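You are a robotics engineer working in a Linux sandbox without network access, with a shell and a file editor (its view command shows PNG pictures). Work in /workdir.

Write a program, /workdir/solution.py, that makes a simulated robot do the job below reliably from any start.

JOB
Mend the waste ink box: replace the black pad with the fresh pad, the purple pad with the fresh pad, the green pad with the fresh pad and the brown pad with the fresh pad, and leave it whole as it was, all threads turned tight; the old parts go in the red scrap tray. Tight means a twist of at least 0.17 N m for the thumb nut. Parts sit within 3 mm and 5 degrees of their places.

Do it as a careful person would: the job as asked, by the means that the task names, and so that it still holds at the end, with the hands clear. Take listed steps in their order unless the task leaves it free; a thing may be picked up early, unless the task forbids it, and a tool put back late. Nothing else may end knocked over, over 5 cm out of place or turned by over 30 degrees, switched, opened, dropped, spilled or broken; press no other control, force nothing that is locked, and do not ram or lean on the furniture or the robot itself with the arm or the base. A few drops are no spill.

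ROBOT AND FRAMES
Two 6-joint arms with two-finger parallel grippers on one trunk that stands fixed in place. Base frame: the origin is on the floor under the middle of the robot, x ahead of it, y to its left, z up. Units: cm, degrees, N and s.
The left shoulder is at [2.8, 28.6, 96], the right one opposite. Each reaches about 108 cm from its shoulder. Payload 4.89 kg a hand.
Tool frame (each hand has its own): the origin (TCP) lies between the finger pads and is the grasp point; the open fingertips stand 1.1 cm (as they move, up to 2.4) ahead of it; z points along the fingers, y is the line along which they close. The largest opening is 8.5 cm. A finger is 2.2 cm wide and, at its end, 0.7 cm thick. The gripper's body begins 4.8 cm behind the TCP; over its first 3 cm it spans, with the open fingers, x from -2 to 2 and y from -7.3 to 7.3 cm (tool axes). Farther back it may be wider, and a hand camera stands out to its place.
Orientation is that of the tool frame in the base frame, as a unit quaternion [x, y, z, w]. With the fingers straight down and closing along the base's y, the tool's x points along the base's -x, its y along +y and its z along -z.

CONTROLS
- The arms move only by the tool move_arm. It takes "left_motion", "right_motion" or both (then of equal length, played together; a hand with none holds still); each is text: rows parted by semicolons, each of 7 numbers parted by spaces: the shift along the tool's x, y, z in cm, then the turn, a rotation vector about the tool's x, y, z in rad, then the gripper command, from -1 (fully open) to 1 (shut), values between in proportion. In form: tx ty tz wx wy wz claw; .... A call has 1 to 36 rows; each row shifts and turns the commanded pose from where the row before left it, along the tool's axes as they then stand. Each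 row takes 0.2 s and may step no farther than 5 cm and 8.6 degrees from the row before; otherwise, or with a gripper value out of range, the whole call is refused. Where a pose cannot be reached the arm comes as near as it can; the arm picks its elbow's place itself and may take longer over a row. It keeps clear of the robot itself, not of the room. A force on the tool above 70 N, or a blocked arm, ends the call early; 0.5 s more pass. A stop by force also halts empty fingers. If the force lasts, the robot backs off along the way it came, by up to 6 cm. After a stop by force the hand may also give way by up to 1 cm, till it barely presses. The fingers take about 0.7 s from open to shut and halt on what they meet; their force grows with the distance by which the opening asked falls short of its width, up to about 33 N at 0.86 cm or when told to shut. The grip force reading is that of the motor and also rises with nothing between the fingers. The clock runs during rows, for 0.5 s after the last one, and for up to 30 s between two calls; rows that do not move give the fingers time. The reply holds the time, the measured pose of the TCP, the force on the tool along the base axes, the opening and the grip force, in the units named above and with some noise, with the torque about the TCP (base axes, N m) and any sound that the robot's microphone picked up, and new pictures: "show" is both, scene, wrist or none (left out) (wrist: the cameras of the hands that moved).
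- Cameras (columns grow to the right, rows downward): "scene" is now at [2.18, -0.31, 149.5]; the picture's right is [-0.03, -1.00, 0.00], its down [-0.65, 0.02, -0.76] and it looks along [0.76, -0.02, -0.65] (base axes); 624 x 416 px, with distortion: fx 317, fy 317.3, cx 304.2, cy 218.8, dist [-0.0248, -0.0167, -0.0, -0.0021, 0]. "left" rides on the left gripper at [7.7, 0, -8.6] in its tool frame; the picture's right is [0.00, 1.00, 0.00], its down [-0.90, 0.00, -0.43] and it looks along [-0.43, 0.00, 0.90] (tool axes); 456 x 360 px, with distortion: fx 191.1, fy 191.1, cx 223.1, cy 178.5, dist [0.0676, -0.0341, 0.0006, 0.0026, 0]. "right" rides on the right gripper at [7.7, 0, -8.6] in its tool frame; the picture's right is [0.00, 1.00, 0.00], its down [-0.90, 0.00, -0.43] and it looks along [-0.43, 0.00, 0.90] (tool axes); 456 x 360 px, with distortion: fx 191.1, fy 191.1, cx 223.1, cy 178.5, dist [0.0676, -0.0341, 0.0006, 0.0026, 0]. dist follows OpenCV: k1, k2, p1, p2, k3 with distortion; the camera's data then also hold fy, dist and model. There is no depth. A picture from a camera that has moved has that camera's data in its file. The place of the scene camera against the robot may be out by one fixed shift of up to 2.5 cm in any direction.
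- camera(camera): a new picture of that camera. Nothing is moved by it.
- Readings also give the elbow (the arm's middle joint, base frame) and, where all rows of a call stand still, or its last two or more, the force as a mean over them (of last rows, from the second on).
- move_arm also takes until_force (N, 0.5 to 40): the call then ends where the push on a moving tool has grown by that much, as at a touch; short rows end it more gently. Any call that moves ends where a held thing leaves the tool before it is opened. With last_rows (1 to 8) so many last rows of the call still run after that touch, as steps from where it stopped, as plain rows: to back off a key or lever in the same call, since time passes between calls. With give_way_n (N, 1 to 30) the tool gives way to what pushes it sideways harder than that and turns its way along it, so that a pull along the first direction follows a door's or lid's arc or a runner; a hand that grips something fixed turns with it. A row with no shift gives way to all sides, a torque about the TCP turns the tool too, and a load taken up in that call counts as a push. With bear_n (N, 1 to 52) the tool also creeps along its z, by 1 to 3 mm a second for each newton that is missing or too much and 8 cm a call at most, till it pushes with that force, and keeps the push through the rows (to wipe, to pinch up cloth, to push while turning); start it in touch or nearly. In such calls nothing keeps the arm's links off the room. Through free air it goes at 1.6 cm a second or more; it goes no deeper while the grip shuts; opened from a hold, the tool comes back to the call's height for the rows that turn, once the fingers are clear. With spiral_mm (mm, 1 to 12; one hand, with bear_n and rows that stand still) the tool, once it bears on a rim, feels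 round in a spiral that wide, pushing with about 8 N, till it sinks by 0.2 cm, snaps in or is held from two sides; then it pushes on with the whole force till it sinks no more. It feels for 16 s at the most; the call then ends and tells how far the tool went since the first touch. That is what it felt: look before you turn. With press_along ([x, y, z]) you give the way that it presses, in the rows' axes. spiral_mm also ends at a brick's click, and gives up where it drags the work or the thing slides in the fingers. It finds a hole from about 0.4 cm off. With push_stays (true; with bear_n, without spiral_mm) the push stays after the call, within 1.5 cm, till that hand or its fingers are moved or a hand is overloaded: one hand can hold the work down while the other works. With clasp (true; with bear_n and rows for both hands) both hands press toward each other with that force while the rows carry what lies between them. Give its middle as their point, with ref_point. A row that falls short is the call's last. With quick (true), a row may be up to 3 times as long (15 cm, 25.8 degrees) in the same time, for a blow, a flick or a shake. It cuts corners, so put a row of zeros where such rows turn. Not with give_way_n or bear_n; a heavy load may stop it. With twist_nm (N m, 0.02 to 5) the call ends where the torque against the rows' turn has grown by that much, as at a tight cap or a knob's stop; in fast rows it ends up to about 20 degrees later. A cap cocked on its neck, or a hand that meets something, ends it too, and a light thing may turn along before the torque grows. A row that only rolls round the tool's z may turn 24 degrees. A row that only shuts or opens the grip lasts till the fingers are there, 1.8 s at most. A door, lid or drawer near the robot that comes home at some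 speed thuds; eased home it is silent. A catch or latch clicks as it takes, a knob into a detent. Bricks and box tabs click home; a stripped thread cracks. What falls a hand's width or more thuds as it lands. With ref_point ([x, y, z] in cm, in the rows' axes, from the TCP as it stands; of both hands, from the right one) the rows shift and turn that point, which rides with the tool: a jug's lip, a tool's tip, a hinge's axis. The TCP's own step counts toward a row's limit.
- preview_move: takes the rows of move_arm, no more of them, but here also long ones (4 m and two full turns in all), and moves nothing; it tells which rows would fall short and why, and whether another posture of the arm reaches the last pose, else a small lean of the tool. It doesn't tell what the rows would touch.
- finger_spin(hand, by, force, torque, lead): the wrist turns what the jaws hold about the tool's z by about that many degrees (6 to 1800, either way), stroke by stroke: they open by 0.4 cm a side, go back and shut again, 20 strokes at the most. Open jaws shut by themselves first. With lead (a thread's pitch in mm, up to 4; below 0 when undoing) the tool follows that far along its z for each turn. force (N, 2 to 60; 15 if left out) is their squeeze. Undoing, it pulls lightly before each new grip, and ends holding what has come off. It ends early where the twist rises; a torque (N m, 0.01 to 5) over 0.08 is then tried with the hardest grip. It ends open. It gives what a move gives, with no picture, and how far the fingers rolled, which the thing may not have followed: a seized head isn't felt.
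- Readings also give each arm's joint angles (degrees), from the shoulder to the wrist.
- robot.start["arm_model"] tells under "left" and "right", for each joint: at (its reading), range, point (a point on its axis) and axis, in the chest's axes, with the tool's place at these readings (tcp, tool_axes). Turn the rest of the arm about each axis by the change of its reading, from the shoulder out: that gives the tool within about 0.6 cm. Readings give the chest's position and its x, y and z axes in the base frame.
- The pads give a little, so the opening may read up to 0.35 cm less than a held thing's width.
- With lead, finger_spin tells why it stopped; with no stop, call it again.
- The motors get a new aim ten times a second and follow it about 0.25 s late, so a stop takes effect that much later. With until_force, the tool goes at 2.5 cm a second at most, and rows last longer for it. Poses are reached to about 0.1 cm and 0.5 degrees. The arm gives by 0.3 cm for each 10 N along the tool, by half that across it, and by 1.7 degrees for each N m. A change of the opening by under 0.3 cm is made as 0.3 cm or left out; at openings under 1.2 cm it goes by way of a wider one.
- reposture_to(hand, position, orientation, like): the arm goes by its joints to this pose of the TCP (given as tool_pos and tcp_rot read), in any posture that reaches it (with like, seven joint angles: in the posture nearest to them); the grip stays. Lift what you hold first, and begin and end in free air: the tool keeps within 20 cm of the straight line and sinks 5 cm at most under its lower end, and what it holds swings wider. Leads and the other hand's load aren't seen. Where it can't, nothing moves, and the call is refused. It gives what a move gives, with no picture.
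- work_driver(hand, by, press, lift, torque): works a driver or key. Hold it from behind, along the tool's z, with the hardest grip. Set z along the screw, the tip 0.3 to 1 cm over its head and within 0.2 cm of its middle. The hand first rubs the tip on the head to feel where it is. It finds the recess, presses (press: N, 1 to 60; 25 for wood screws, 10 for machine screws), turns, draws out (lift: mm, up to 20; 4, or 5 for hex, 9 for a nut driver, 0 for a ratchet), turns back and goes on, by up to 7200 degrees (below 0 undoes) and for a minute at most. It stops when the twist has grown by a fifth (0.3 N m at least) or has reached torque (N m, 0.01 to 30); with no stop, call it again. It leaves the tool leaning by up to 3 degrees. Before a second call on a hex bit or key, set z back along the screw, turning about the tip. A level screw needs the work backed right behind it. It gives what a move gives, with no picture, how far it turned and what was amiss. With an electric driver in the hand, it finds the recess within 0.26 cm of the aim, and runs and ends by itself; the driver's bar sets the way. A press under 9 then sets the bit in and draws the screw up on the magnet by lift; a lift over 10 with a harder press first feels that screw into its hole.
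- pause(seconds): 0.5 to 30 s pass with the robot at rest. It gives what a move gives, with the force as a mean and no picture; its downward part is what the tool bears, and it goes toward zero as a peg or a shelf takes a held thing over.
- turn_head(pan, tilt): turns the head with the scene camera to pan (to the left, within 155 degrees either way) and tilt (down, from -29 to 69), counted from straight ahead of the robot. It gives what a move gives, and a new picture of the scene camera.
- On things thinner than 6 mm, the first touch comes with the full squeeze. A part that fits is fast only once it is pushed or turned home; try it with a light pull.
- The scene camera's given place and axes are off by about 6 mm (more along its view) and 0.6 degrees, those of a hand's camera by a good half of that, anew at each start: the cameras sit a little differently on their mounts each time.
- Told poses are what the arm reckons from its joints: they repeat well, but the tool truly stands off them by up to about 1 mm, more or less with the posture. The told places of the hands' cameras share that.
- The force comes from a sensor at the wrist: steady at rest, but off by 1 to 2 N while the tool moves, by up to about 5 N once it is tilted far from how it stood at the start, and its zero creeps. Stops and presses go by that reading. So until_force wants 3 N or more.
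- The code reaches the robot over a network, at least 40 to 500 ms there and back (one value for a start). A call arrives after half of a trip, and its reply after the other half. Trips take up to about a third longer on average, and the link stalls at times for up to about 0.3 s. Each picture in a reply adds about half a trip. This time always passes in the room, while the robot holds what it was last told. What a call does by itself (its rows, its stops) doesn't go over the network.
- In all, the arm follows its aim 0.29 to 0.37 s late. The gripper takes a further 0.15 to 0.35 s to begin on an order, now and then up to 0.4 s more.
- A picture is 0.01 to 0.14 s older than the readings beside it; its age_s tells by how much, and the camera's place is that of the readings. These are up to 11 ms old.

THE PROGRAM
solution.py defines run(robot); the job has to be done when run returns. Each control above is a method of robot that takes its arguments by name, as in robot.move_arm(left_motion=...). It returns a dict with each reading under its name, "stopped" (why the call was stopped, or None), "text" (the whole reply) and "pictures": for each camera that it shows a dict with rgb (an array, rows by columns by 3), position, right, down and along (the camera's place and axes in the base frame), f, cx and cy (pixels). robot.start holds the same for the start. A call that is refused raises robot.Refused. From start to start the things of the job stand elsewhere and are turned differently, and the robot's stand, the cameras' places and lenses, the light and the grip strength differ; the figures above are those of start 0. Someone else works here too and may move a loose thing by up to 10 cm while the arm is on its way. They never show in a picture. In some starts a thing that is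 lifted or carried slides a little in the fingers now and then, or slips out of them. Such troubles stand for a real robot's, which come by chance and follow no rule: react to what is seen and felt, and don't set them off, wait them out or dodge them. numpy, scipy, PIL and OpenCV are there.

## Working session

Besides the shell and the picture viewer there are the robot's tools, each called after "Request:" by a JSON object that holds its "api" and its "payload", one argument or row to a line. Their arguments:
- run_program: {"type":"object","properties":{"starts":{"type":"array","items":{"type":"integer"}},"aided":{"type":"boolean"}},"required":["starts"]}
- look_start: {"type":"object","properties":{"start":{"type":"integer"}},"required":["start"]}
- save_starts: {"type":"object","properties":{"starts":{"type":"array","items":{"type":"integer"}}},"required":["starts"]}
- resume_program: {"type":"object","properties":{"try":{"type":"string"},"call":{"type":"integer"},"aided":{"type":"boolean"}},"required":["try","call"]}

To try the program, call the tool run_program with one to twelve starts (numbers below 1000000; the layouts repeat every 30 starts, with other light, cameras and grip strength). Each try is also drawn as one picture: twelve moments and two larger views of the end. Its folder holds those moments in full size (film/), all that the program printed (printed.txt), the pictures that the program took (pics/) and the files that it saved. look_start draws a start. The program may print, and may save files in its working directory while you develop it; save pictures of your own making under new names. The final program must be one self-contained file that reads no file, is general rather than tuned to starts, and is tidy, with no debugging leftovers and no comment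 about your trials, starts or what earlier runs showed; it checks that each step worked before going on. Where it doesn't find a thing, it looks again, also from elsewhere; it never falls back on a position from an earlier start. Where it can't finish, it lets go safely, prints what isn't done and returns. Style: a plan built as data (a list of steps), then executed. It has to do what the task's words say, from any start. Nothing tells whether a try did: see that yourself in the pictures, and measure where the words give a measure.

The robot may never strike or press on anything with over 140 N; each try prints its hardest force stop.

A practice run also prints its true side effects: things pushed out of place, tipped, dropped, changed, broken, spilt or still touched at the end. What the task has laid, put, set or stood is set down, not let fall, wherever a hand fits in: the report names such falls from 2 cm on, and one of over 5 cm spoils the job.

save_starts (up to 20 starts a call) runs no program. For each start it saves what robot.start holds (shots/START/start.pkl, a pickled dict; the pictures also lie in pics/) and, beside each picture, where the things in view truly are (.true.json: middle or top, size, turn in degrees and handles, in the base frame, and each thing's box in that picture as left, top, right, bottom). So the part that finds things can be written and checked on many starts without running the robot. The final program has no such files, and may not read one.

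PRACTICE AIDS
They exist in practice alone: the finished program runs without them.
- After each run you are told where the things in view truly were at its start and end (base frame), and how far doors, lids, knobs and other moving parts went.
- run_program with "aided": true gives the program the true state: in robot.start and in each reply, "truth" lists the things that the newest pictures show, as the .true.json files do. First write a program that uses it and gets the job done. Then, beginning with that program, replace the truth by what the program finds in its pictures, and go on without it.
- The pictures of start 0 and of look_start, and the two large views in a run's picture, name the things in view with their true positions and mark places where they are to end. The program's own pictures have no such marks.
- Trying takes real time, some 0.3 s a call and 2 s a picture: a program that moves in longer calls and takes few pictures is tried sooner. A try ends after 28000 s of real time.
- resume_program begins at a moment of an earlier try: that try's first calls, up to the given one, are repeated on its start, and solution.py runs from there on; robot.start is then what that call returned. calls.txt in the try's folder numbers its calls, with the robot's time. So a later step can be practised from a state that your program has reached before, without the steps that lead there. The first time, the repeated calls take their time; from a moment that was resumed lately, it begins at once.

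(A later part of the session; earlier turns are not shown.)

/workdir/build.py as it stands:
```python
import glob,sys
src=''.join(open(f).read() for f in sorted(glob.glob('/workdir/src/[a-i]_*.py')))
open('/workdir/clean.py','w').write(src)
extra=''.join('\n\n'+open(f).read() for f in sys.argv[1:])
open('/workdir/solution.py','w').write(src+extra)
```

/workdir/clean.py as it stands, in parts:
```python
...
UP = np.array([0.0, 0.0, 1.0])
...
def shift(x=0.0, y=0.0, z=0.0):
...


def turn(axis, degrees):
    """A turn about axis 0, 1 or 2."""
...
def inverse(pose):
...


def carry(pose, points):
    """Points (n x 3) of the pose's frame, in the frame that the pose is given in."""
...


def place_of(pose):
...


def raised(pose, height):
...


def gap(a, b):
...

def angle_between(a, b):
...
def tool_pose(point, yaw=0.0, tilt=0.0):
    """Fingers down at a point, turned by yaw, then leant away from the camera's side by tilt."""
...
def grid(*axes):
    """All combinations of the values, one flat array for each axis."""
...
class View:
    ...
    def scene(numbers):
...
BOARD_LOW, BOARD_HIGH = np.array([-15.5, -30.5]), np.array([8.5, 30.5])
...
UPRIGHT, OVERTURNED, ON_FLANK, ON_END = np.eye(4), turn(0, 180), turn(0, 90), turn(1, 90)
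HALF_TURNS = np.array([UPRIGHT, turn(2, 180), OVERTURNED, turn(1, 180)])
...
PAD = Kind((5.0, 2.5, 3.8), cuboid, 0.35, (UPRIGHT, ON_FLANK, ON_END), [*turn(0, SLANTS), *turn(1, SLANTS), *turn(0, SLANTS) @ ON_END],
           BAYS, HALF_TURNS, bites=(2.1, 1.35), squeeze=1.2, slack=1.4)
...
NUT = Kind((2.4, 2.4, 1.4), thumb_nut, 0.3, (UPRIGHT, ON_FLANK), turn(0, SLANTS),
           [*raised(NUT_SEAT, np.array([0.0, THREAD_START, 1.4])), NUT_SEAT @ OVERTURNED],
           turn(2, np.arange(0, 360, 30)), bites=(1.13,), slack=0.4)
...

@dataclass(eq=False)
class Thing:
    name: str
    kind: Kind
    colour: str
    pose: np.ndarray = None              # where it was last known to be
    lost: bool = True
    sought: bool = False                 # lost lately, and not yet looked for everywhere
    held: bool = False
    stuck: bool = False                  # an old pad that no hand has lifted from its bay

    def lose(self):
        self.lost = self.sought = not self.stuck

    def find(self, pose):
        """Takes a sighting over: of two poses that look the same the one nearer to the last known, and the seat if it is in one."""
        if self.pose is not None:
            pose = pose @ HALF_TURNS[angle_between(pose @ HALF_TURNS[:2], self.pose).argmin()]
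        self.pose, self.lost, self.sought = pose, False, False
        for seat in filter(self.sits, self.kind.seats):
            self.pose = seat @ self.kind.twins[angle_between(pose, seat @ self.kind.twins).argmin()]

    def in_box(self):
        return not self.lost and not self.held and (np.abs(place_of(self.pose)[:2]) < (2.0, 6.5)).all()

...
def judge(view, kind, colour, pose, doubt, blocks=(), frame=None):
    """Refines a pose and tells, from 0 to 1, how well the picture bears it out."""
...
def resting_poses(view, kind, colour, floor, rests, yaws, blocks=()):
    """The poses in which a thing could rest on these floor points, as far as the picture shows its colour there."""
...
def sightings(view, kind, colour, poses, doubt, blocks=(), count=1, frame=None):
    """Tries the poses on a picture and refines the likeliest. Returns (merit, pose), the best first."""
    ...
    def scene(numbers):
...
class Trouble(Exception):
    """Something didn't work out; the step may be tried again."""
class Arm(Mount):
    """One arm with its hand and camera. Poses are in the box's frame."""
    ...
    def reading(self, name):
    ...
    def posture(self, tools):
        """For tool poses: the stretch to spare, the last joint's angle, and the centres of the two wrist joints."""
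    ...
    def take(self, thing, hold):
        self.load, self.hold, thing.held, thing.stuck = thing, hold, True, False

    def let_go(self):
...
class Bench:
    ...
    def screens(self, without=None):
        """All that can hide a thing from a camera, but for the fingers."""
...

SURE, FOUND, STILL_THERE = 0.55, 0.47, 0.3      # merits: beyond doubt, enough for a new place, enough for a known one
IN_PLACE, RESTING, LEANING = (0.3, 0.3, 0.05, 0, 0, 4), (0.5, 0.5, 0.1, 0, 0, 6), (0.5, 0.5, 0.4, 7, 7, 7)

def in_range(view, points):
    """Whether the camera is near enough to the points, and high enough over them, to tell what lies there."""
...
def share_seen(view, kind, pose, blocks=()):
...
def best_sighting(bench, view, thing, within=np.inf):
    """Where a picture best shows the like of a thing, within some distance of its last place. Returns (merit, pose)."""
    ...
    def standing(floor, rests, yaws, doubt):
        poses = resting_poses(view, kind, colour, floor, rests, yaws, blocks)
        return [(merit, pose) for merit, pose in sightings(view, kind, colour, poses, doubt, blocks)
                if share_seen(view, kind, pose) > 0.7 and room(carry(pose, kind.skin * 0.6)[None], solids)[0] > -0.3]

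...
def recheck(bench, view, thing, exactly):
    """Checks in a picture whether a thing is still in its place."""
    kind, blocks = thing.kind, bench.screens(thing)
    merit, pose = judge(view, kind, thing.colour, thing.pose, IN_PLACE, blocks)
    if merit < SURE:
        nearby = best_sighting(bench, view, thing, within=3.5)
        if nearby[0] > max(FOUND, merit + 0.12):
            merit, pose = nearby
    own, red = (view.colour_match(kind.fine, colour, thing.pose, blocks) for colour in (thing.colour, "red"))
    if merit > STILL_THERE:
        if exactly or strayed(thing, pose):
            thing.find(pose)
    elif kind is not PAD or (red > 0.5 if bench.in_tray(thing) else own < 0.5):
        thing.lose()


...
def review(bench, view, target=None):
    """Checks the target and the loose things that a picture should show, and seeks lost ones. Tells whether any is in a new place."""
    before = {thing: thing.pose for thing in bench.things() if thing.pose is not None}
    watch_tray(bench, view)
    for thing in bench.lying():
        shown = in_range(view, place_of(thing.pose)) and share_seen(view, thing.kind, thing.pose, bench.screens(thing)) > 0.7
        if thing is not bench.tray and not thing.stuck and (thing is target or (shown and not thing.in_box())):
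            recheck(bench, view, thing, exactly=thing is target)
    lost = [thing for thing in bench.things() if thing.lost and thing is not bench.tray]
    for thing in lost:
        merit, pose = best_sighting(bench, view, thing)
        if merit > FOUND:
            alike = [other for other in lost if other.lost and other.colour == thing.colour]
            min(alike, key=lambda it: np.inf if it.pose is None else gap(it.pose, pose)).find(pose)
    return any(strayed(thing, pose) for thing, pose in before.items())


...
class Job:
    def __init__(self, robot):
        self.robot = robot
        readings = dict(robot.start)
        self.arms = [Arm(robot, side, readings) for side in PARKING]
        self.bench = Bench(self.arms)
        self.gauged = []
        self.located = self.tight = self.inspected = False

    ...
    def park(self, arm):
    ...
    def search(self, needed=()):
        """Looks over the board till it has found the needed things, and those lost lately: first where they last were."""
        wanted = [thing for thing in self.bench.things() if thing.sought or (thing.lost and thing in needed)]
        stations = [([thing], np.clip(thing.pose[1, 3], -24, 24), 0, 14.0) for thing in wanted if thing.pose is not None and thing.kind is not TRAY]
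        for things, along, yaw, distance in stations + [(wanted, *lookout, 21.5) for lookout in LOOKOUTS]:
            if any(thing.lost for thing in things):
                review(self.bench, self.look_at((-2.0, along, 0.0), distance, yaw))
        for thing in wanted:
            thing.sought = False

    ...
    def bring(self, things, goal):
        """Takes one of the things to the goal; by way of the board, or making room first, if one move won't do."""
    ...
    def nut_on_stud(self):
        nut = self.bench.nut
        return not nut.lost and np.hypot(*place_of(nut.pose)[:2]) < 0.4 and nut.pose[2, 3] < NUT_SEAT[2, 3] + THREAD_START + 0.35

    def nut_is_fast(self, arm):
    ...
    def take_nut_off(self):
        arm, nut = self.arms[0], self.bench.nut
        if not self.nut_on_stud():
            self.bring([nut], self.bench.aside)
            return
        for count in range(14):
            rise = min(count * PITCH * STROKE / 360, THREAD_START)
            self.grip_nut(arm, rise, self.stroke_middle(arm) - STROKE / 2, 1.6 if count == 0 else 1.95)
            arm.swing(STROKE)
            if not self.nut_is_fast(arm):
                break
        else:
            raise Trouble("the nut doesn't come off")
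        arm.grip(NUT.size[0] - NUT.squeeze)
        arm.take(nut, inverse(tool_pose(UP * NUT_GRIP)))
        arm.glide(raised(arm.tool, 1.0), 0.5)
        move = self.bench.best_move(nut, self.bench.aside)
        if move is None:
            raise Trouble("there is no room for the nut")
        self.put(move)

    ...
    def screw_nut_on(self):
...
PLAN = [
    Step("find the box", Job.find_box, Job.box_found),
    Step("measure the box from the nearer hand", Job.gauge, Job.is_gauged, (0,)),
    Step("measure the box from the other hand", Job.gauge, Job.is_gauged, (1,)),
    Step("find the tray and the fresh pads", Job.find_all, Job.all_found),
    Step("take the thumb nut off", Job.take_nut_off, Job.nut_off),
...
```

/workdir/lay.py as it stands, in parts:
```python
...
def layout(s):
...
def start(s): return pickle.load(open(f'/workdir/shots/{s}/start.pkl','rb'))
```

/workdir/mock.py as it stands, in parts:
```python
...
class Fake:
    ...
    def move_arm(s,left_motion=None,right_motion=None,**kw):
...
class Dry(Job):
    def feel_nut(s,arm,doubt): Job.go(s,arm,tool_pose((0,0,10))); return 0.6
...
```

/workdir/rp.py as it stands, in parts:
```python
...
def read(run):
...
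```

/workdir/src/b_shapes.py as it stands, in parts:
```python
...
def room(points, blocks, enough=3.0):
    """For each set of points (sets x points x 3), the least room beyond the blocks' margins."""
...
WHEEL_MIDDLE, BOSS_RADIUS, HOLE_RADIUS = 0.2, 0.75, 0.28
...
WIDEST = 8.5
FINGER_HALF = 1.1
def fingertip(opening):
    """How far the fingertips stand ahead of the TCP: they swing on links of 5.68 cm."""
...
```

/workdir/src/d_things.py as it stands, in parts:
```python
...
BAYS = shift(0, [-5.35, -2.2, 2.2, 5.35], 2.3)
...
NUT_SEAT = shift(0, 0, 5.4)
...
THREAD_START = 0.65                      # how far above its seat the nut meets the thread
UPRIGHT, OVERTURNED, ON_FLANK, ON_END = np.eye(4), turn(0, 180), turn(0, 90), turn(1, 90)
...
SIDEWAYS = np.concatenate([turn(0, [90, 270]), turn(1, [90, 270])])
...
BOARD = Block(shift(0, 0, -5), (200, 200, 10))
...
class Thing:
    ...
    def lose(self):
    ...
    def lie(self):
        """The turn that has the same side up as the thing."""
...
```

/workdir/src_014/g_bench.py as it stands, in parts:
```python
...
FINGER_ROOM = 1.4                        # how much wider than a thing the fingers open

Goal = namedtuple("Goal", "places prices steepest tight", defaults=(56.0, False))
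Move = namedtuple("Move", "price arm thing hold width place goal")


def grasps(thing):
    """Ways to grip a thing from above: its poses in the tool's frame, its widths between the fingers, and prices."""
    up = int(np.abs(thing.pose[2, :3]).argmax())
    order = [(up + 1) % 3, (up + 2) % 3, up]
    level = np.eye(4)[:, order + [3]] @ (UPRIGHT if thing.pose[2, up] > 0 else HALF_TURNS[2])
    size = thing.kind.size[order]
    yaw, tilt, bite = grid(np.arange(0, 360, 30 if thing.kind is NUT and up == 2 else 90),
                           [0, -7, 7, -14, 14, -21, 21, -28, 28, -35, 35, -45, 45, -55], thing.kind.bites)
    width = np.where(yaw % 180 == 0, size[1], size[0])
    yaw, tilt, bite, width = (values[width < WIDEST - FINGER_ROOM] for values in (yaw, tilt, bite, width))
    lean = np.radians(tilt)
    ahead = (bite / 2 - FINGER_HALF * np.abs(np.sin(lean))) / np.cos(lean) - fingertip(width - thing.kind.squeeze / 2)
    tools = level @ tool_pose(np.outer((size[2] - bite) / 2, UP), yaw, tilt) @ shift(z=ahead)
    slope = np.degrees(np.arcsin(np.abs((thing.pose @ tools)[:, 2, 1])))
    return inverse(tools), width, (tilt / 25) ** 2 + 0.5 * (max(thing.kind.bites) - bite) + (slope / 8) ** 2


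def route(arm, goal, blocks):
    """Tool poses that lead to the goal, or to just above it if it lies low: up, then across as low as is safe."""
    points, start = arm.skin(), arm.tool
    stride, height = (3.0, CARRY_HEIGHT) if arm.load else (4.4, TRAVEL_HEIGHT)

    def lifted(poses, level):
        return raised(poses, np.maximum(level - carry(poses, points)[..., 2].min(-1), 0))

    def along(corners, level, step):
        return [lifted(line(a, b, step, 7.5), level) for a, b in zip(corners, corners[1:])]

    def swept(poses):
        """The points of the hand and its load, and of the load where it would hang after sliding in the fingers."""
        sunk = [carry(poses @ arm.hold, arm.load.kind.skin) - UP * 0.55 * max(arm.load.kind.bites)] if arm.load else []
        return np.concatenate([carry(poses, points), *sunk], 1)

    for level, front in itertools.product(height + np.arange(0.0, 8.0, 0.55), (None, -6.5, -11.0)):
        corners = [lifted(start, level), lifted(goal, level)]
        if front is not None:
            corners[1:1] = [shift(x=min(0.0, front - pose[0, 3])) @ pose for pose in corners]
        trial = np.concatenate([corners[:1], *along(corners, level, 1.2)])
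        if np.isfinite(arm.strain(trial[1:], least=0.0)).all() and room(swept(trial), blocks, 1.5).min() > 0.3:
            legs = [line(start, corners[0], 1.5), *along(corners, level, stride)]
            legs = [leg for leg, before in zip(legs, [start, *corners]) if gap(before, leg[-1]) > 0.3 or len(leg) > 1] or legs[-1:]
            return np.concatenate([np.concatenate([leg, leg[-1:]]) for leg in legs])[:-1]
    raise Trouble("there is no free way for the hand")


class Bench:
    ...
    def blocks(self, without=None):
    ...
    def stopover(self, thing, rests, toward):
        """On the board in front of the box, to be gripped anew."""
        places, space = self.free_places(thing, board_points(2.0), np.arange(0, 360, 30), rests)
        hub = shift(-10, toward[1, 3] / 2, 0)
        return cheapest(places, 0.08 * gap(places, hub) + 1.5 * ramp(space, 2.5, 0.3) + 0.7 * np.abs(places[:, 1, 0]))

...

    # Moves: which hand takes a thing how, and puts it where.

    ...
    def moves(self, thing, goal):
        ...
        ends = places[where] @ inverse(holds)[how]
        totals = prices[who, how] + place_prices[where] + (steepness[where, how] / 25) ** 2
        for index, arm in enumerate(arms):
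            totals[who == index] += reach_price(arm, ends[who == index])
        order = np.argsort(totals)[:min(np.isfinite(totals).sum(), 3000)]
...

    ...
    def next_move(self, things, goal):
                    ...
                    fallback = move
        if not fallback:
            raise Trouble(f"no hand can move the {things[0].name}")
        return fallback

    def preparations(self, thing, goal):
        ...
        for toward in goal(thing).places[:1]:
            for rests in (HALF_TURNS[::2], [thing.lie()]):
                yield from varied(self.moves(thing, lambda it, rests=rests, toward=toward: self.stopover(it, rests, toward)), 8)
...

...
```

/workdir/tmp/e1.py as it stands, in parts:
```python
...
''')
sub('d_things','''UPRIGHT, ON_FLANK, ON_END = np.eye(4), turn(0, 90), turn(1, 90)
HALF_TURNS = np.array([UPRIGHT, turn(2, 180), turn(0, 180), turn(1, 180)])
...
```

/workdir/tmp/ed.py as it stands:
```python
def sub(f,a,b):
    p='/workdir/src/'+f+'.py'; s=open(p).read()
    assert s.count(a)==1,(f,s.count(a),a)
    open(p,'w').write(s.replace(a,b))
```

```bash
cd /workdir && export OMP_NUM_THREADS=1 OPENBLAS_NUM_THREADS=1 && cat tmp/ed.py - > tmp/e2.py <<'E'
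sub('d_things','''    sought: bool = False                 # lost lately, and not yet looked for everywhere
''','''    sought: bool = False                 # lost lately or seen in doubt, and not yet looked for everywhere
    merit: float = 0.0                   # of the sighting, while it is sought
''')
sub('d_things','''        self.lost = self.sought = not self.stuck

    def find(self, pose):
        """Takes a sighting over: of two poses that look the same the one nearer to the last known, and the seat if it is in one."""
        if self.pose is not None:
            pose = pose @ HALF_TURNS[angle_between(pose @ HALF_TURNS[:2], self.pose).argmin()]
        self.pose, self.lost, self.sought = pose, False, False
        for seat in filter(self.sits, self.kind.seats):
            self.pose = seat @ self.kind.twins[angle_between(pose, seat @ self.kind.twins).argmin()]
''','''        self.lost = self.sought = not self.stuck
        self.merit = 0.0

    def find(self, pose, merit=1.0):
        """Takes a sighting over: of two poses that look the same the one nearer to the last known, and the seat if it is in one."""
        if self.pose is not None:
            pose = pose @ HALF_TURNS[angle_between(pose @ HALF_TURNS[:2], self.pose).argmin()]
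        self.sought = (self.lost or self.sought) and merit < CERTAIN
        self.pose, self.lost, self.merit = pose, False, merit
        for seat in filter(self.sits, self.kind.seats):
            self.pose, self.sought = seat @ self.kind.twins[angle_between(pose, seat @ self.kind.twins).argmin()], False
''')
sub('d_things','''@dataclass(eq=False)
''','''# Merits of a sighting: enough to end a search, to leave out unlikely poses, for a new place, and for a known one.
CERTAIN, GOOD, FOUND, STILL_THERE = 0.63, 0.55, 0.47, 0.3


@dataclass(eq=False)
''')
sub('g_watch','''SURE, FOUND, STILL_THERE = 0.55, 0.47, 0.3      # merits: beyond doubt, enough for a new place, enough for a known one
''','')
p='/workdir/src/g_watch.py'; s=open(p).read().replace('SURE','GOOD'); open(p,'w').write(s)
sub('g_watch','''        poses = resting_poses(view, kind, colour, floor, rests, yaws, blocks)
        return [(merit, pose) for merit, pose in sightings(view, kind, colour, poses, doubt, blocks)
                if share_seen''','''        seen = sightings(view, kind, colour, resting_poses(view, kind, colour, floor, rests, yaws, blocks), doubt, blocks)
        if kind is NUT:
            seen += [judge(view, kind, colour, pose @ OVERTURNED, doubt, blocks) for _, pose in seen]
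        return [(merit, pose) for merit, pose in seen
                if share_seen''')
sub('g_watch','''            thing.find(pose)
    elif kind''','''            thing.find(pose, merit)
    elif kind''')
sub('g_watch','''    lost = [thing for thing in bench.things() if thing.lost and thing is not bench.tray]
    for thing in lost:
        merit, pose = best_sighting(bench, view, thing)
        if merit > FOUND:
            alike = [other for other in lost if other.lost and other.colour == thing.colour]
            min(alike, key=lambda it: np.inf if it.pose is None else gap(it.pose, pose)).find(pose)
''','''    missing = [thing for thing in bench.things() if (thing.lost or thing.sought) and thing is not bench.tray]
    for thing in sorted(missing, key=lambda it: it.merit):
        merit, pose = best_sighting(bench, view, thing)
        if merit > max(FOUND, thing.merit):
            alike = [other for other in missing if other.lost and other.colour == thing.colour] or [thing]
            min(alike, key=lambda it: np.inf if it.pose is None else gap(it.pose, pose)).find(pose, merit)
''')
sub('f_arm','''        self.load, self.hold, thing.held, thing.stuck = thing, hold, True, False
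''','''        self.load, self.hold = thing, hold
        thing.held, thing.stuck, thing.sought = True, False, False
''')
sub('h_job','''            if any(thing.lost for thing in things):
                review''','''            if any(thing.lost or thing.sought for thing in things):
                review''')
E
python3 tmp/e2.py && python3 build.py spy.py && cat > tmp/f1.py <<'E'
# false merits: all true things known, one more of each colour is sought
import pickle,numpy as np,glob
from clean import *
from ev import scene
def one(f):
    out=[]
    D=pickle.load(open(f,'rb'))
    for e in D[:3]+D[3:40:5]:
        if e['loaded']: continue
        v,B,things,load,extra=scene(e)
        if any(3<t.tilt<177 for t in things): continue
        for c,k in (('white',PAD),('black',PAD),('brown',PAD),('yellow',NUT)):
            t=Thing(c,k,c)
            m,p=best_sighting(B,v,t)
            out.append((f[7:-4],e['n'],c,m,None if p is None else np.round(place_of(p),1).tolist()))
    return out
from multiprocessing import Pool
R=sum(Pool(2).map(one,sorted(glob.glob('tmp/ds_014*'))),[])
for c in ('white','black','brown','yellow'):
    r=sorted([x for x in R if x[2]==c],key=lambda x:-x[3]); print(c,len(r))
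    for x in r[:6]: print('  ',x[0],x[1],'%.2f'%x[3],x[4])
E
time python3 - < tmp/f1.py
```

```text
white 94
   014_start13 197 0.66 [7.8, -16.7, 1.9]
   014_start10 197 0.61 [7.6, -16.8, 1.9]
   014_start9 31 0.60 [7.5, -16.8, 1.9]
   014_start19 31 0.59 [7.5, -16.8, 1.9]
   014_start18 31 0.58 [7.6, -16.8, 1.9]
   014_start2 31 0.57 [7.5, -16.8, 1.9]
black 94
   014_start2 29 0.50 [-7.2, 3.7, 2.5]
   014_start17 90 0.47 [-15.4, -18.8, 1.9]
   014_start4 31 0.46 [-14.9, -25.7, 2.5]
   014_start13 90 0.46 [-14.4, -20.5, 1.9]
   014_start18 88 0.43 [-0.6, -8.2, 1.9]
   014_start13 172 0.43 [-5.0, 1.1, 1.9]
brown 94
   014_start13 242 0.38 [0.4, -20.2, 6.1]
   014_start2 243 0.38 [-1.3, -16.0, 2.9]
   014_start9 131 0.37 [-13.8, -0.1, 2.5]
   014_start6 324 0.35 [0.4, -20.1, 2.9]
   014_start15 307 0.33 [-1.7, -20.4, 6.5]
   014_start18 130 0.33 [-13.7, -3.0, 2.5]
yellow 94
   014_start20 29 0.68 [-0.9, 0.3, 6.8]
   014_start18 29 0.66 [-0.8, 0.3, 6.8]
   014_start10 29 0.62 [-0.8, 0.6, 6.8]
   014_start15 29 0.60 [-0.8, 0.6, 6.8]
   014_start17 29 0.60 [-0.8, 0.6, 6.8]
   014_start19 29 0.60 [-0.9, 0.4, 6.9]
real	6m17.466s
user	12m11.812s
sys	0m5.269s
```

```bash
cd /workdir && export OMP_NUM_THREADS=1 OPENBLAS_NUM_THREADS=1 && cat tmp/ed.py - > tmp/e3.py <<'E'
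sub('g_watch','''def best_sighting(bench''','''def share_off_board(view, kind, pose):
    """How much of a thing is seen against what lies beyond the board, which can be mistaken for it."""
    eye, points = place_of(view.pose), carry(pose, kind.skin)
    behind = (eye + (points - eye) * eye[2] / (eye[2] - points[:, 2:]))[:, :2]
    return ((behind < BOARD_LOW) | (behind > BOARD_HIGH)).any(1).mean()


def best_sighting(bench''')
sub('g_watch','''        return [(merit, pose) for merit, pose in seen
''','''        return [(merit - 0.3 * share_off_board(view, kind, pose), pose) for merit, pose in seen
''')
E
python3 tmp/e3.py && python3 build.py spy.py && cat > tmp/f2.py <<'E'
import pickle,numpy as np,glob
from clean import *
from ev import scene
def one(f):
    out=[]
    D=pickle.load(open(f,'rb'))
    for e in D[:3]+[e for e in D if e['n']==197]:
        v,B,things,load,extra=scene(e)
        m,p=best_sighting(B,v,Thing('w',PAD,'white'))
        s='%s %d false %.2f %s true'%(f[7:-4],e['n'],m,None if p is None else np.round(place_of(p)[:2]).tolist())
        for t in things:
            if t.colour=='white' and not t.in_box() and e['n']<40 and share_seen(v,PAD,t.pose)>0.7 and in_range(v,place_of(t.pose)):
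                s+=' %.2f-%.2f'%(judge(v,PAD,'white',t.pose,RESTING,B.screens(t))[0],0.3*share_off_board(v,PAD,t.pose))
        out.append(s)
    return out
from multiprocessing import Pool
for r in Pool(2).imap(one,sorted(glob.glob('tmp/ds_014*'))): print('\n'.join(r))
E
time python3 - < tmp/f2.py
```

```text
014_start10 29 false 0.28 [1.0, 17.0] true 0.72-0.00 0.61-0.00 0.95-0.00 0.61-0.00
014_start10 31 false 0.37 [3.0, -11.0] true
014_start10 85 false 0.18 [6.0, -6.0] true
014_start10 197 false 0.41 [8.0, -17.0] true
014_start13 29 false 0.18 [1.0, 27.0] true 0.80-0.00 0.73-0.00 0.51-0.02 0.66-0.00
014_start13 31 false 0.12 [-14.0, -29.0] true 0.63-0.00
014_start13 85 false 0.19 [7.0, -6.0] true
014_start13 197 false 0.46 [8.0, -17.0] true
014_start14 29 false 0.35 [-13.0, 1.0] true 0.76-0.00 0.73-0.01 0.53-0.03 0.55-0.00
014_start14 31 false 0.38 [8.0, -17.0] true 0.46-0.00 0.53-0.00
014_start14 85 false 0.32 [2.0, 12.0] true
014_start15 29 false 0.27 [-9.0, 9.0] true 0.57-0.00 0.65-0.01 0.59-0.10 0.67-0.00
014_start15 31 false 0.40 [0.0, 9.0] true
014_start15 85 false 0.14 [7.0, -6.0] true
014_start17 29 false 0.15 [-1.0, 13.0] true 0.62-0.00 0.77-0.00 0.68-0.05 0.67-0.00
014_start17 31 false 0.32 [3.0, 9.0] true
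014_start17 85 false 0.15 [8.0, -16.0] true
014_start18 29 false 0.34 [-14.0, 21.0] true 0.70-0.00 0.60-0.00 0.54-0.10 0.83-0.00
014_start18 31 false 0.39 [8.0, -17.0] true 0.47-0.00
014_start18 86 false 0.07 [7.0, 20.0] true
014_start18 197 false 0.23 [7.0, -22.0] true
014_start19 29 false 0.00 None true 0.43-0.06 0.78-0.02 0.53-0.10 0.68-0.00
014_start19 31 false 0.40 [7.0, -17.0] true 0.50-0.00
014_start19 85 false 0.04 [-15.0, 6.0] true
014_start2 29 false 0.33 [-14.0, 25.0] true 0.67-0.09 0.66-0.00 0.79-0.00 0.71-0.03
014_start2 31 false 0.38 [7.0, -17.0] true 0.65-0.00
014_start2 85 false 0.36 [-1.0, 11.0] true
014_start20 29 false 0.25 [-10.0, 7.0] true 0.81-0.00 0.55-0.00 0.84-0.00 0.60-0.00
014_start20 31 false 0.35 [7.0, -17.0] true 0.51-0.00 0.50-0.00
014_start20 85 false 0.00 None true
014_start4 29 false 0.23 [1.0, 14.0] true 0.61-0.02 0.61-0.00 0.59-0.00 0.76-0.00
014_start4 31 false 0.42 [4.0, 11.0] true
014_start4 85 false 0.16 [6.0, -8.0] true
014_start6 29 false 0.26 [-2.0, 12.0] true 0.56-0.00 0.62-0.00 0.82-0.00 0.70-0.00
014_start6 31 false 0.20 [-14.0, -30.0] true 0.49-0.00
014_start6 85 false 0.25 [7.0, -9.0] true
014_start9 29 false 0.30 [1.0, 13.0] true 0.57-0.00 0.64-0.10 0.55-0.00 0.73-0.00
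014_start9 31 false 0.41 [8.0, -17.0] true 0.55-0.00
014_start9 85 false 0.22 [-13.0, 6.0] true
real	1m30.590s
user	2m49.232s
sys	0m4.232s
```

```bash
cd /workdir && export OMP_NUM_THREADS=1 OPENBLAS_NUM_THREADS=1 && cat tmp/ed.py - > tmp/e4.py <<'E'
sub('d_things','0.63, 0.55','0.6, 0.55')
s=open('/workdir/src/g_bench.py').read()
a=s[s.index('def grasps('):s.index('def route(')]
sub('g_bench',a,'''def grasps(thing):
    """Ways to grip a thing from above: its poses in the tool's frame, its widths between the fingers, and prices."""
    kind, up = thing.kind, int(np.abs(thing.pose[2, :3]).argmax())
    order = [(up + 1) % 3, (up + 2) % 3, up]
    level = np.eye(4)[:, order + [3]] @ (UPRIGHT if thing.pose[2, up] > 0 else OVERTURNED)
    size = kind.size[order]
    yaw, tilt, style = grid(np.arange(0, 360, 30 if kind is NUT and up == 2 else 90), TILTS, range(len(NUT_GRIPS if kind is NUT else kind.bites)))
    width = np.where(yaw % 180 == 0, size[1], size[0])
    if kind is NUT:
        aside, ahead, price = NUT_GRIPS[style].T
        aims = shift(z=WHEEL_MIDDLE * (width > kind.size[2])) @ level @ tool_pose((0, 0, 0), yaw, tilt) @ shift(x=aside)
    else:
        bite, lean = np.array(kind.bites)[style], np.radians(tilt)
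        ahead, price = (bite / 2 - FINGER_HALF * np.abs(np.sin(lean))) / np.cos(lean), 0.5 * (max(kind.bites) - bite)
        aims = level @ tool_pose(np.outer((size[2] - bite) / 2, UP), yaw, tilt)
    tools = aims @ shift(z=ahead - fingertip(width - kind.squeeze / 2))
    slope = np.degrees(np.arcsin(np.abs((thing.pose @ tools)[:, 2, 1])))
    fit = (width < WIDEST - FINGER_ROOM) & above_board(thing.pose @ tools, width)
    return inverse(tools[fit]), width[fit], (price + (tilt / 25) ** 2 + (slope / 8) ** 2)[fit]


def above_board(tools, widths):
    """Whether the fingertips stay off the board."""
    dip = np.abs(tools[:, 2, 0]) * FINGER_HALF + np.abs(tools[:, 2, 1]) * (widths + FINGER_ROOM) / 2
    return tools[:, 2, 3] + tools[:, 2, 2] * fingertip(widths) - dip > BOARD.margin


''')
sub('g_bench','''
Goal = namedtuple''','''TILTS = [0, -7, 7, -14, 14, -21, 21, -28, 28, -35, 35, -45, 45, -55]
# How far the fingers' ends stand beside and past the middle of the nut's wheel, and a price; shallow grips let the hand lean far.
NUT_GRIPS = np.array([(0, 0.63, 0), (0, 0.33, 0.4), (-0.2, 0.12, 1.0), (0.2, 0.12, 1.0), (-0.68, 0.02, 1.6), (0.68, 0.02, 1.6)])

Goal = namedtuple''')
sub('g_bench','''        totals = prices[who, how] + place_prices[where] + (steepness[where, how] / 25) ** 2
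''','''        totals = prices[who, how] + place_prices[where] + (steepness[where, how] / 25) ** 2
        totals[~above_board(ends, widths[how])] = np.inf
''')
sub('g_bench','''    # Moves: which hand''','''    def stud(self, nut):
        """On the start of the thread; but a nut that isn't upright goes on the board, a quarter turn nearer to upright."""
        if nut.pose[2, 2] > 0.95:
            return self.seat(raised(NUT_SEAT, THREAD_START), steepest=2.0)(nut)
        return self.stopover(nut, [UPRIGHT] if nut.pose[2, 2] > -0.5 else SIDEWAYS, nut.pose)

    # Moves: which hand''')
sub('g_bench','''        if not fallback:
            raise Trouble(f"no hand''','''        if not fallback:
            for thing in things:
                thing.lose()
            raise Trouble(f"no hand''')
sub('g_bench','''            for rests in (HALF_TURNS[::2], [thing.lie()]):''','''            for rests in ([UPRIGHT, OVERTURNED], [thing.lie()]):''')
sub('h_job','''        return not nut.lost and np.hypot(*place_of(nut.pose)[:2]) < 0.4 and nut.pose[2, 3] < NUT_SEAT[2, 3] + THREAD_START + 0.35
''','''        x, y, rise = place_of(nut.pose) - place_of(NUT_SEAT)
        return not nut.lost and np.hypot(x, y) < 0.4 and rise < THREAD_START + 0.35 and nut.pose[2, 2] > 0.9
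''')
sub('h_job','''        if not self.nut_on_stud():
            self.bring([nut], self.bench.seat(raised(NUT_SEAT, THREAD_START), steepest=2.0))
        if self.nut_on_stud():
            nut.pose = raised(NUT_SEAT, self.feel_nut(arm, 1.6))
        if not self.nut_on_stud():
            raise Trouble("the nut doesn't sit on its stud")
        for count''','''        for _ in range(3):
            if not self.nut_on_stud():
                self.threaded = False
                self.bring([nut], self.bench.stud)
        if self.nut_on_stud():
            rise = self.feel_nut(arm, 1.6)
            # Upside down, the nut slides past the start of the thread without being turned.
            nut.pose = raised(NUT_SEAT, rise) if self.threaded or rise > THREAD_START / 2 else NUT_SEAT @ OVERTURNED
        if not self.nut_on_stud():
            raise Trouble("the nut doesn't sit right on its stud")
        self.threaded = True
        for count''')
sub('h_job','self.located = self.tight = self.inspected = False','self.located = self.threaded = self.tight = self.inspected = False')
E
python3 tmp/e4.py && python3 build.py spy.py && cat > mock2.py <<'E'
# dry run of righting the nut from odd poses
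from mock import *
def dry2(n,seed):
    rng=np.random.default_rng(seed*100+n)
    b,pads=layout(n); rb=Fake(start(n)); j=Dry(rb); j.log=[]
    for a in j.arms: j.park(a); a.frame=shift(b[0],b[1],74.6)
    j.arms.sort(key=lambda arm: -arm.posture(tool_pose((0, 0, 10)))[0]); j.located=True; j.gauged=list(j.arms)
    B=j.bench; B.tray.pose,B.tray.lost=shift(-3.5,-21,1.4),False
    for t,bay in zip(B.fresh,BAYS): t.pose,t.lost=bay,False
    kind=rng.choice(['stud','inv','flank','lean','tray'])
    rest={'stud':OVERTURNED,'inv':OVERTURNED,'flank':ON_FLANK,'lean':turn(0,42),'tray':OVERTURNED}[kind]
    while True:
        p=shift(*rng.uniform(BOARD_LOW+1.3,BOARD_HIGH-1.3),{'flank':1.2,'lean':1.0}.get(kind,0.7))@turn(2,rng.uniform(0,360))@rest
        if kind=='tray': p=shift(*rng.uniform((-10.5,-26),(3.5,-16)),1.1)@rest; break
        if room(carry(p,NUT.skin)[None],B.blocks(B.nut)[1:])[0]>0.1: break
    B.nut.pose=NUT_SEAT@OVERTURNED if kind=='stud' else p; p=B.nut.pose
    t0=time.time()
    try: j.screw_nut_on()
    except Trouble as e: j.log.append('FAIL %s'%e)
    print(n,np.round(b[:2]).astype(int),kind,np.round(place_of(p)[:2]),'%.0fs cpu'%(time.time()-t0),' '.join(j.log),flush=True)
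if __name__=='__main__':
    for n in eval(sys.argv[1]): dry2(n,int(sys.argv[2]))
E
(python3 mock2.py "range(0,15)" 1 > tmp/m1.txt 2>&1 & python3 mock2.py "range(15,30)" 1 > tmp/m2.txt 2>&1; wait; cat tmp/m1.txt tmp/m2.txt)
```

```text
Still running in the background as job /tmp/bash_jobs.1000/5d3292b5f2e2 (pid 4922).
```

```bash
cd /workdir && cat tmp/m1.txt tmp/m2.txt
```

```text
0 [87 -3] lean [7. 6.] 1s cpu R:yel(-10,4)14 R:yel(0,0)0
1 [ 82 -13] inv [-7. 17.] 102s cpu R*yel(-10,4)0 R*yel(-10,-2)0 R*yel(-10,4)0 R*yel(-10,-2)0 R*yel(-10,4)0 R*yel(-10,-2)0 R*yel(-10,4)0 R*yel(-10,-2)0 FAIL the thumb nut can't be brought to its place
2 [87  2] flank [-2. 19.] 2s cpu L*yel(-10,6)0 L:yel(-10,4)45 L:yel(0,0)0
3 [82 -8] flank [-0. 12.] 1s cpu L:yel(-10,6)55 R:yel(0,0)0
4 [ 77 -13] lean [-6. 15.] 1s cpu R:yel(-10,8)0 R:yel(0,0)0
5 [87 -3] inv [-2. 14.] 90s cpu L*yel(-10,4)0 R*yel(-10,-2)0 R*yel(-10,4)0 R*yel(-10,-2)0 R*yel(-10,4)0 R*yel(-10,-2)0 R*yel(-10,4)0 R*yel(-10,-2)0 FAIL the thumb nut can't be brought to its place
6 [87 -3] flank [-10. -10.] 3s cpu R*yel(-10,-2)0 R:yel(-10,-0)45 R:yel(0,0)0
7 [77  2] stud [0. 0.] 2s cpu L:yel(-12,-0)35 L:yel(-12,-0)45 L:yel(0,0)0
8 [82 -3] stud [0. 0.] 4s cpu R:yel(-10,-2)35 R*yel(-10,4)0 R:yel(-12,2)55 R:yel(0,0)0
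9 [87  2] flank [ 4. 15.] 2s cpu L*yel(-10,4)0 L:yel(-12,2)45 L:yel(0,0)0
10 [87 -8] flank [-3. 12.] 0s cpu L:yel(-10,6)45 R:yel(0,0)0
11 [82 -3] flank [-11.   0.] 0s cpu R:yel(-12,-0)45 R:yel(0,0)0
12 [77  7] stud [0. 0.] 2s cpu L:yel(-12,-0)35 L:yel(-12,-0)45 L:yel(0,0)0
13 [87 -8] inv [ 3. 17.] 95s cpu L*yel(-10,6)0 R*yel(-10,-2)0 R*yel(-10,4)0 R*yel(-10,-2)0 R*yel(-10,4)0 R*yel(-10,-2)0 R*yel(-10,4)0 R*yel(-10,-2)0 FAIL the thumb nut can't be brought to its place
14 [77  7] stud [0. 0.] 2s cpu L:yel(-12,-0)35 L:yel(-12,-0)45 L:yel(0,0)0
15 [82 -8] lean [-11.  -4.] 1s cpu R:yel(-10,-2)0 R:yel(0,0)0
16 [ 87 -13] inv [ 5. 27.] 100s cpu L*yel(-10,8)0 R*yel(-10,2)0 R*yel(-10,-6)0 R*yel(-10,-0)0 R*yel(-10,8)0 R*yel(-10,2)0 R*yel(-10,-6)0 R*yel(-10,-0)0 FAIL the thumb nut can't be brought to its place
17 [82  2] stud [0. 0.] 2s cpu L:yel(-12,-0)35 L:yel(-12,-0)45 L:yel(0,0)0
18 [77  7] inv [-13.  18.] 99s cpu L*yel(-10,6)0 L*yel(-10,-2)0 L*yel(-10,4)0 L*yel(-10,-2)0 L*yel(-10,4)0 L*yel(-10,-2)0 L*yel(-10,4)0 L*yel(-10,-2)0 FAIL the thumb nut can't be brought to its place
19 [82  2] flank [ 1. 19.] 3s cpu L*yel(-10,6)0 L:yel(-12,4)45 L:yel(0,0)0
20 [82  2] inv [-6. 28.] 96s cpu L*yel(-10,8)0 L*yel(-10,2)0 L*yel(-10,-6)0 L*yel(-10,-0)0 L*yel(-10,8)0 L*yel(-10,2)0 L*yel(-10,-6)0 L*yel(-10,-0)0 FAIL the thumb nut can't be brought to its place
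21 [77 -8] inv [-8. 19.] 93s cpu R*yel(-10,6)0 R*yel(-10,-2)0 R*yel(-10,4)0 R*yel(-10,-2)0 R*yel(-10,4)0 R*yel(-10,-2)0 R*yel(-10,4)0 R*yel(-10,-2)0 FAIL the thumb nut can't be brought to its place
22 [82  2] tray [  1. -21.] 90s cpu R*yel(-10,-4)0 L*yel(-10,4)0 L*yel(-10,-2)0 L*yel(-10,4)0 L*yel(-10,-2)0 L*yel(-10,4)0 L*yel(-10,-2)0 L*yel(-10,4)0 FAIL the thumb nut can't be brought to its place
23 [87  2] stud [0. 0.] 2s cpu L:yel(-12,-0)35 R:yel(-12,4)45 L:yel(0,0)0
24 [87 -8] tray [ -1. -17.] 4s cpu R:yel(-10,-8)35 R*yel(-10,-2)0 R:yel(-10,-0)45 R:yel(0,0)0
25 [87 -3] flank [-12.  16.] 0s cpu R:yel(-12,8)45 R:yel(0,0)0
26 [77 -8] inv [-12.  13.] 92s cpu R*yel(-10,4)0 R*yel(-10,-2)0 R*yel(-10,4)0 R*yel(-10,-2)0 R*yel(-10,4)0 R*yel(-10,-2)0 R*yel(-10,4)0 R*yel(-10,-2)0 FAIL the thumb nut can't be brought to its place
27 [87  2] flank [-10. -12.] 1s cpu FAIL no hand can move the thumb nut
28 [87  2] lean [-12.   5.] 1s cpu L:yel(-10,2)0 L:yel(0,0)0
29 [82  2] flank [-9. 23.] 0s cpu L:yel(-12,12)45 L:yel(0,0)0
```

```bash
cd /workdir && export OMP_NUM_THREADS=1 OPENBLAS_NUM_THREADS=1 && cat tmp/ed.py - > tmp/e5.py <<'E'
sub('g_bench','(-0.2, 0.12, 1.0), (0.2, 0.12, 1.0), (-0.68, 0.02, 1.6), (0.68, 0.02, 1.6)','(-0.2, 0.17, 1.0), (0.2, 0.17, 1.0), (-0.69, 0.06, 1.6), (0.69, 0.06, 1.6)')
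sub('d_things','(200, 200, 10))','(200, 200, 10), 0.1)')
E
python3 tmp/e5.py && python3 build.py spy.py && (timeout 500 python3 mock2.py "range(0,15)" 1 > tmp/m1.txt 2>&1 & timeout 500 python3 mock2.py "range(15,30)" 1 > tmp/m2.txt 2>&1; wait; cat tmp/m1.txt tmp/m2.txt | grep -v "flank\|lean")
```

```text
1 [ 82 -13] inv [-7. 17.] 2s cpu R:yel(-12,8)35 R:yel(-12,4)45 R:yel(0,0)0
5 [87 -3] inv [-2. 14.] 2s cpu R:yel(-12,8)35 L:yel(-10,4)45 R:yel(0,0)0
7 [77  2] stud [0. 0.] 2s cpu L:yel(-12,-0)35 L:yel(-12,-0)45 L:yel(0,0)0
8 [82 -3] stud [0. 0.] 6s cpu R:yel(-10,-2)35 R*yel(-12,-2)55 R:yel(-10,-2)35 R*yel(-12,-2)55 R:yel(-10,-2)35 FAIL the nut doesn't sit right on its stud
12 [77  7] stud [0. 0.] 2s cpu L:yel(-12,-0)35 L:yel(-12,-0)45 L:yel(0,0)0
13 [87 -8] inv [ 3. 17.] 2s cpu R:yel(-12,10)35 L:yel(-10,6)45 R:yel(0,0)0
14 [77  7] stud [0. 0.] 2s cpu L:yel(-12,-0)35 L:yel(-12,-0)45 L:yel(0,0)0
16 [ 87 -13] inv [ 5. 27.] 6s cpu L*yel(-10,8)0 L:yel(-10,4)35 R*yel(-12,2)55 R:yel(-12,2)35 R:yel(-12,4)45 FAIL the nut doesn't sit right on its stud
17 [82  2] stud [0. 0.] 2s cpu L:yel(-12,-0)35 L:yel(-12,-0)45 L:yel(0,0)0
18 [77  7] inv [-13.  18.] 6s cpu L:yel(-10,10)35 L*yel(-10,4)55 L:yel(-10,2)35 L*yel(-10,2)55 L:yel(-10,2)35 FAIL the nut doesn't sit right on its stud
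20 [82  2] inv [-6. 28.] 6s cpu L:yel(-10,14)35 L*yel(-10,4)55 L:yel(-10,2)35 L*yel(-10,2)55 L:yel(-10,2)35 FAIL the nut doesn't sit right on its stud
21 [77 -8] inv [-8. 19.] 2s cpu R:yel(-12,10)35 R:yel(-12,6)45 R:yel(0,0)0
22 [82  2] tray [  1. -21.] 6s cpu R*yel(-10,-4)0 R:yel(-10,-2)35 L*yel(-12,-0)55 L:yel(-12,-0)35 L:yel(-12,-0)45 FAIL the nut doesn't sit right on its stud
23 [87  2] stud [0. 0.] 2s cpu L:yel(-12,-0)35 R:yel(-12,4)45 L:yel(0,0)0
24 [87 -8] tray [ -1. -17.] 6s cpu R:yel(-10,-8)35 R*yel(-12,-2)55 R:yel(-10,-2)35 R*yel(-12,-2)55 R:yel(-10,-2)35 FAIL the nut doesn't sit right on its stud
26 [77 -8] inv [-12.  13.] 6s cpu R:yel(-10,8)35 R*yel(-10,2)55 R:yel(-10,2)35 R*yel(-10,2)55 R:yel(-10,2)35 FAIL the nut doesn't sit right on its stud
```

```bash
cd /workdir && export OMP_NUM_THREADS=1 OPENBLAS_NUM_THREADS=1 && cat tmp/ed.py - > tmp/e6.py <<'E'
sub('g_bench','for rests in ([UPRIGHT, OVERTURNED], [thing.lie()]):','for rests in ([UPRIGHT, OVERTURNED] if thing.kind is PAD else [UPRIGHT], [thing.lie()]):')
E
python3 tmp/e6.py && python3 build.py spy.py && (timeout 500 python3 mock2.py "range(0,30)" 1 > tmp/m1.txt 2>&1 & timeout 500 python3 mock2.py "range(0,30)" 2 > tmp/m2.txt 2>&1; wait; cat tmp/m1.txt tmp/m2.txt | grep "\*\|FAIL")
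```

```text
2 [87  2] flank [-2. 19.] 2s cpu L*yel(-10,6)0 L:yel(-10,4)45 L:yel(0,0)0
6 [87 -3] flank [-10. -10.] 2s cpu R*yel(-10,-2)0 R:yel(-10,-0)45 R:yel(0,0)0
8 [82 -3] stud [0. 0.] 4s cpu R:yel(-10,-2)35 R*yel(-10,4)0 R:yel(-12,2)55 R:yel(0,0)0
9 [87  2] flank [ 4. 15.] 2s cpu L*yel(-10,4)0 L:yel(-12,2)45 L:yel(0,0)0
16 [ 87 -13] inv [ 5. 27.] 5s cpu L*yel(-10,8)0 L:yel(-10,4)35 R*yel(-10,-2)0 R:yel(-12,-0)45 R:yel(0,0)0
18 [77  7] inv [-13.  18.] 5s cpu L:yel(-10,10)35 L*yel(-10,4)0 L:yel(-10,2)45 L:yel(0,0)0
19 [82  2] flank [ 1. 19.] 2s cpu L*yel(-10,6)0 L:yel(-12,4)45 L:yel(0,0)0
20 [82  2] inv [-6. 28.] 5s cpu L:yel(-10,14)35 L*yel(-10,4)0 L:yel(-10,2)45 L:yel(0,0)0
22 [82  2] tray [  1. -21.] 6s cpu R*yel(-10,-4)0 R:yel(-10,-2)35 L*yel(-10,4)0 L:yel(-12,2)45 L:yel(0,0)0
24 [87 -8] tray [ -1. -17.] 4s cpu R:yel(-10,-8)35 R*yel(-10,-2)0 R:yel(-10,-0)45 R:yel(0,0)0
26 [77 -8] inv [-12.  13.] 5s cpu R:yel(-10,8)35 R*yel(-10,2)0 R:yel(-10,2)45 R:yel(0,0)0
27 [87  2] flank [-10. -12.] 1s cpu FAIL no hand can move the thumb nut
0 [87 -3] stud [0. 0.] 4s cpu R:yel(-10,-2)35 R*yel(-10,4)0 L:yel(-12,2)45 R:yel(0,0)0
5 [87 -3] flank [-9. 19.] 3s cpu R*yel(-10,6)7 R:yel(-12,4)45 R:yel(0,0)0
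8 [82 -3] tray [  2. -18.] 6s cpu R*yel(-10,-4)0 R:yel(-10,-2)35 R*yel(-10,4)0 R:yel(-12,2)55 R:yel(0,0)0
11 [82 -3] stud [0. 0.] 3s cpu R:yel(-10,-2)35 R*yel(-10,4)0 R:yel(-12,2)55 R:yel(0,0)0
13 [87 -8] stud [0. 0.] 3s cpu R:yel(-10,-2)35 R*yel(-10,4)0 R:yel(-12,2)55 R:yel(0,0)0
15 [82 -8] tray [ -3. -25.] 4s cpu R:yel(-10,-8)35 R*yel(-10,-2)0 R:yel(-10,-0)45 R:yel(0,0)0
16 [ 87 -13] tray [ -1. -16.] 4s cpu R:yel(-10,-8)35 R*yel(-10,-2)0 R:yel(-12,-0)45 R:yel(0,0)0
22 [82  2] flank [ 1. 13.] 2s cpu L*yel(-10,4)0 L:yel(-12,2)45 L:yel(0,0)0
23 [87  2] inv [-5. 10.] 4s cpu L:yel(-10,6)35 L*yel(-10,2)0 L:yel(-10,2)45 L:yel(0,0)0
24 [87 -8] tray [  1. -20.] 4s cpu R:yel(-10,-8)35 R*yel(-10,-2)0 R:yel(-10,-0)45 R:yel(0,0)0
25 [87 -3] tray [ -1. -17.] 4s cpu R:yel(-10,-8)35 R*yel(-10,-2)0 R:yel(-10,-0)45 R:yel(0,0)0
26 [77 -8] tray [ -2. -25.] 4s cpu R:yel(-10,-8)35 R*yel(-10,-2)0 R:yel(-10,-0)45 R:yel(0,0)0
```

```bash
cd /workdir && cat > stress.py <<'E'
# practice only: lets loads fall on the way, and turns the nut over, to try the recovery
import zlib
CHANCE, FLIP = 0.3, 0.4
_init, _take, _send, _off = Job.__init__, Arm.take, Arm.send, Job.take_nut_off
S = {}
def init(self, robot):
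    _init(self, robot)
    S['rng'] = np.random.default_rng(zlib.crc32(np.array(robot.start['pictures']['scene']['position']).tobytes()))
    S['flip'], S['fuse'], S['calm'] = S['rng'].random() < FLIP, None, False
def take(self, thing, hold):
    _take(self, thing, hold)
    S['fuse'] = int(S['rng'].integers(3, 30)) if not S['calm'] and S['rng'].random() < CHANCE else None
def send(self, steps, **how):
    if self.load and S['fuse'] is not None and not how and len(steps) > 1:
        if S['fuse'] < len(steps):
            k, S['fuse'] = max(S['fuse'], 1), None
            _send(self, steps[:k])
            claw = 1 - 2 * min(self.reading('width') + 0.9, 8.5) / WIDEST
            print('[drop %s %s @%d]' % (self.load.colour, np.round(place_of(self.tool @ self.hold)).astype(int).tolist(), self.robot.n), end=' ')
            self.robot.move_arm(**{f'{self.side}_motion': ';'.join(['0 0 0 0 0 0 %.4f' % claw] * 3)})
            return _send(self, np.zeros((1, 6)))
        S['fuse'] -= len(steps)
    return _send(self, steps, **how)
def off(self):
    _off(self)
    if S['flip']:
        S['flip'], S['calm'] = False, True
        nut = self.bench.nut
        try:
            for rests in (SIDEWAYS, [OVERTURNED]):
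                self.bring([nut], lambda it: self.bench.stopover(it, rests, it.pose))
            self.bring([nut], self.bench.aside)
            print('[flipped @%d]' % self.robot.n, end=' ')
            nut.pose = nut.pose @ OVERTURNED
        finally:
            S['calm'] = False
Job.__init__, Arm.take, Arm.send = init, take, send
Job.take_nut_off = off
PLAN[4] = PLAN[4]._replace(action=off)
E
python3 build.py stress.py spy.py && python3 -c "import solution" && cp -r src src_015
```

```text
(no output)
```

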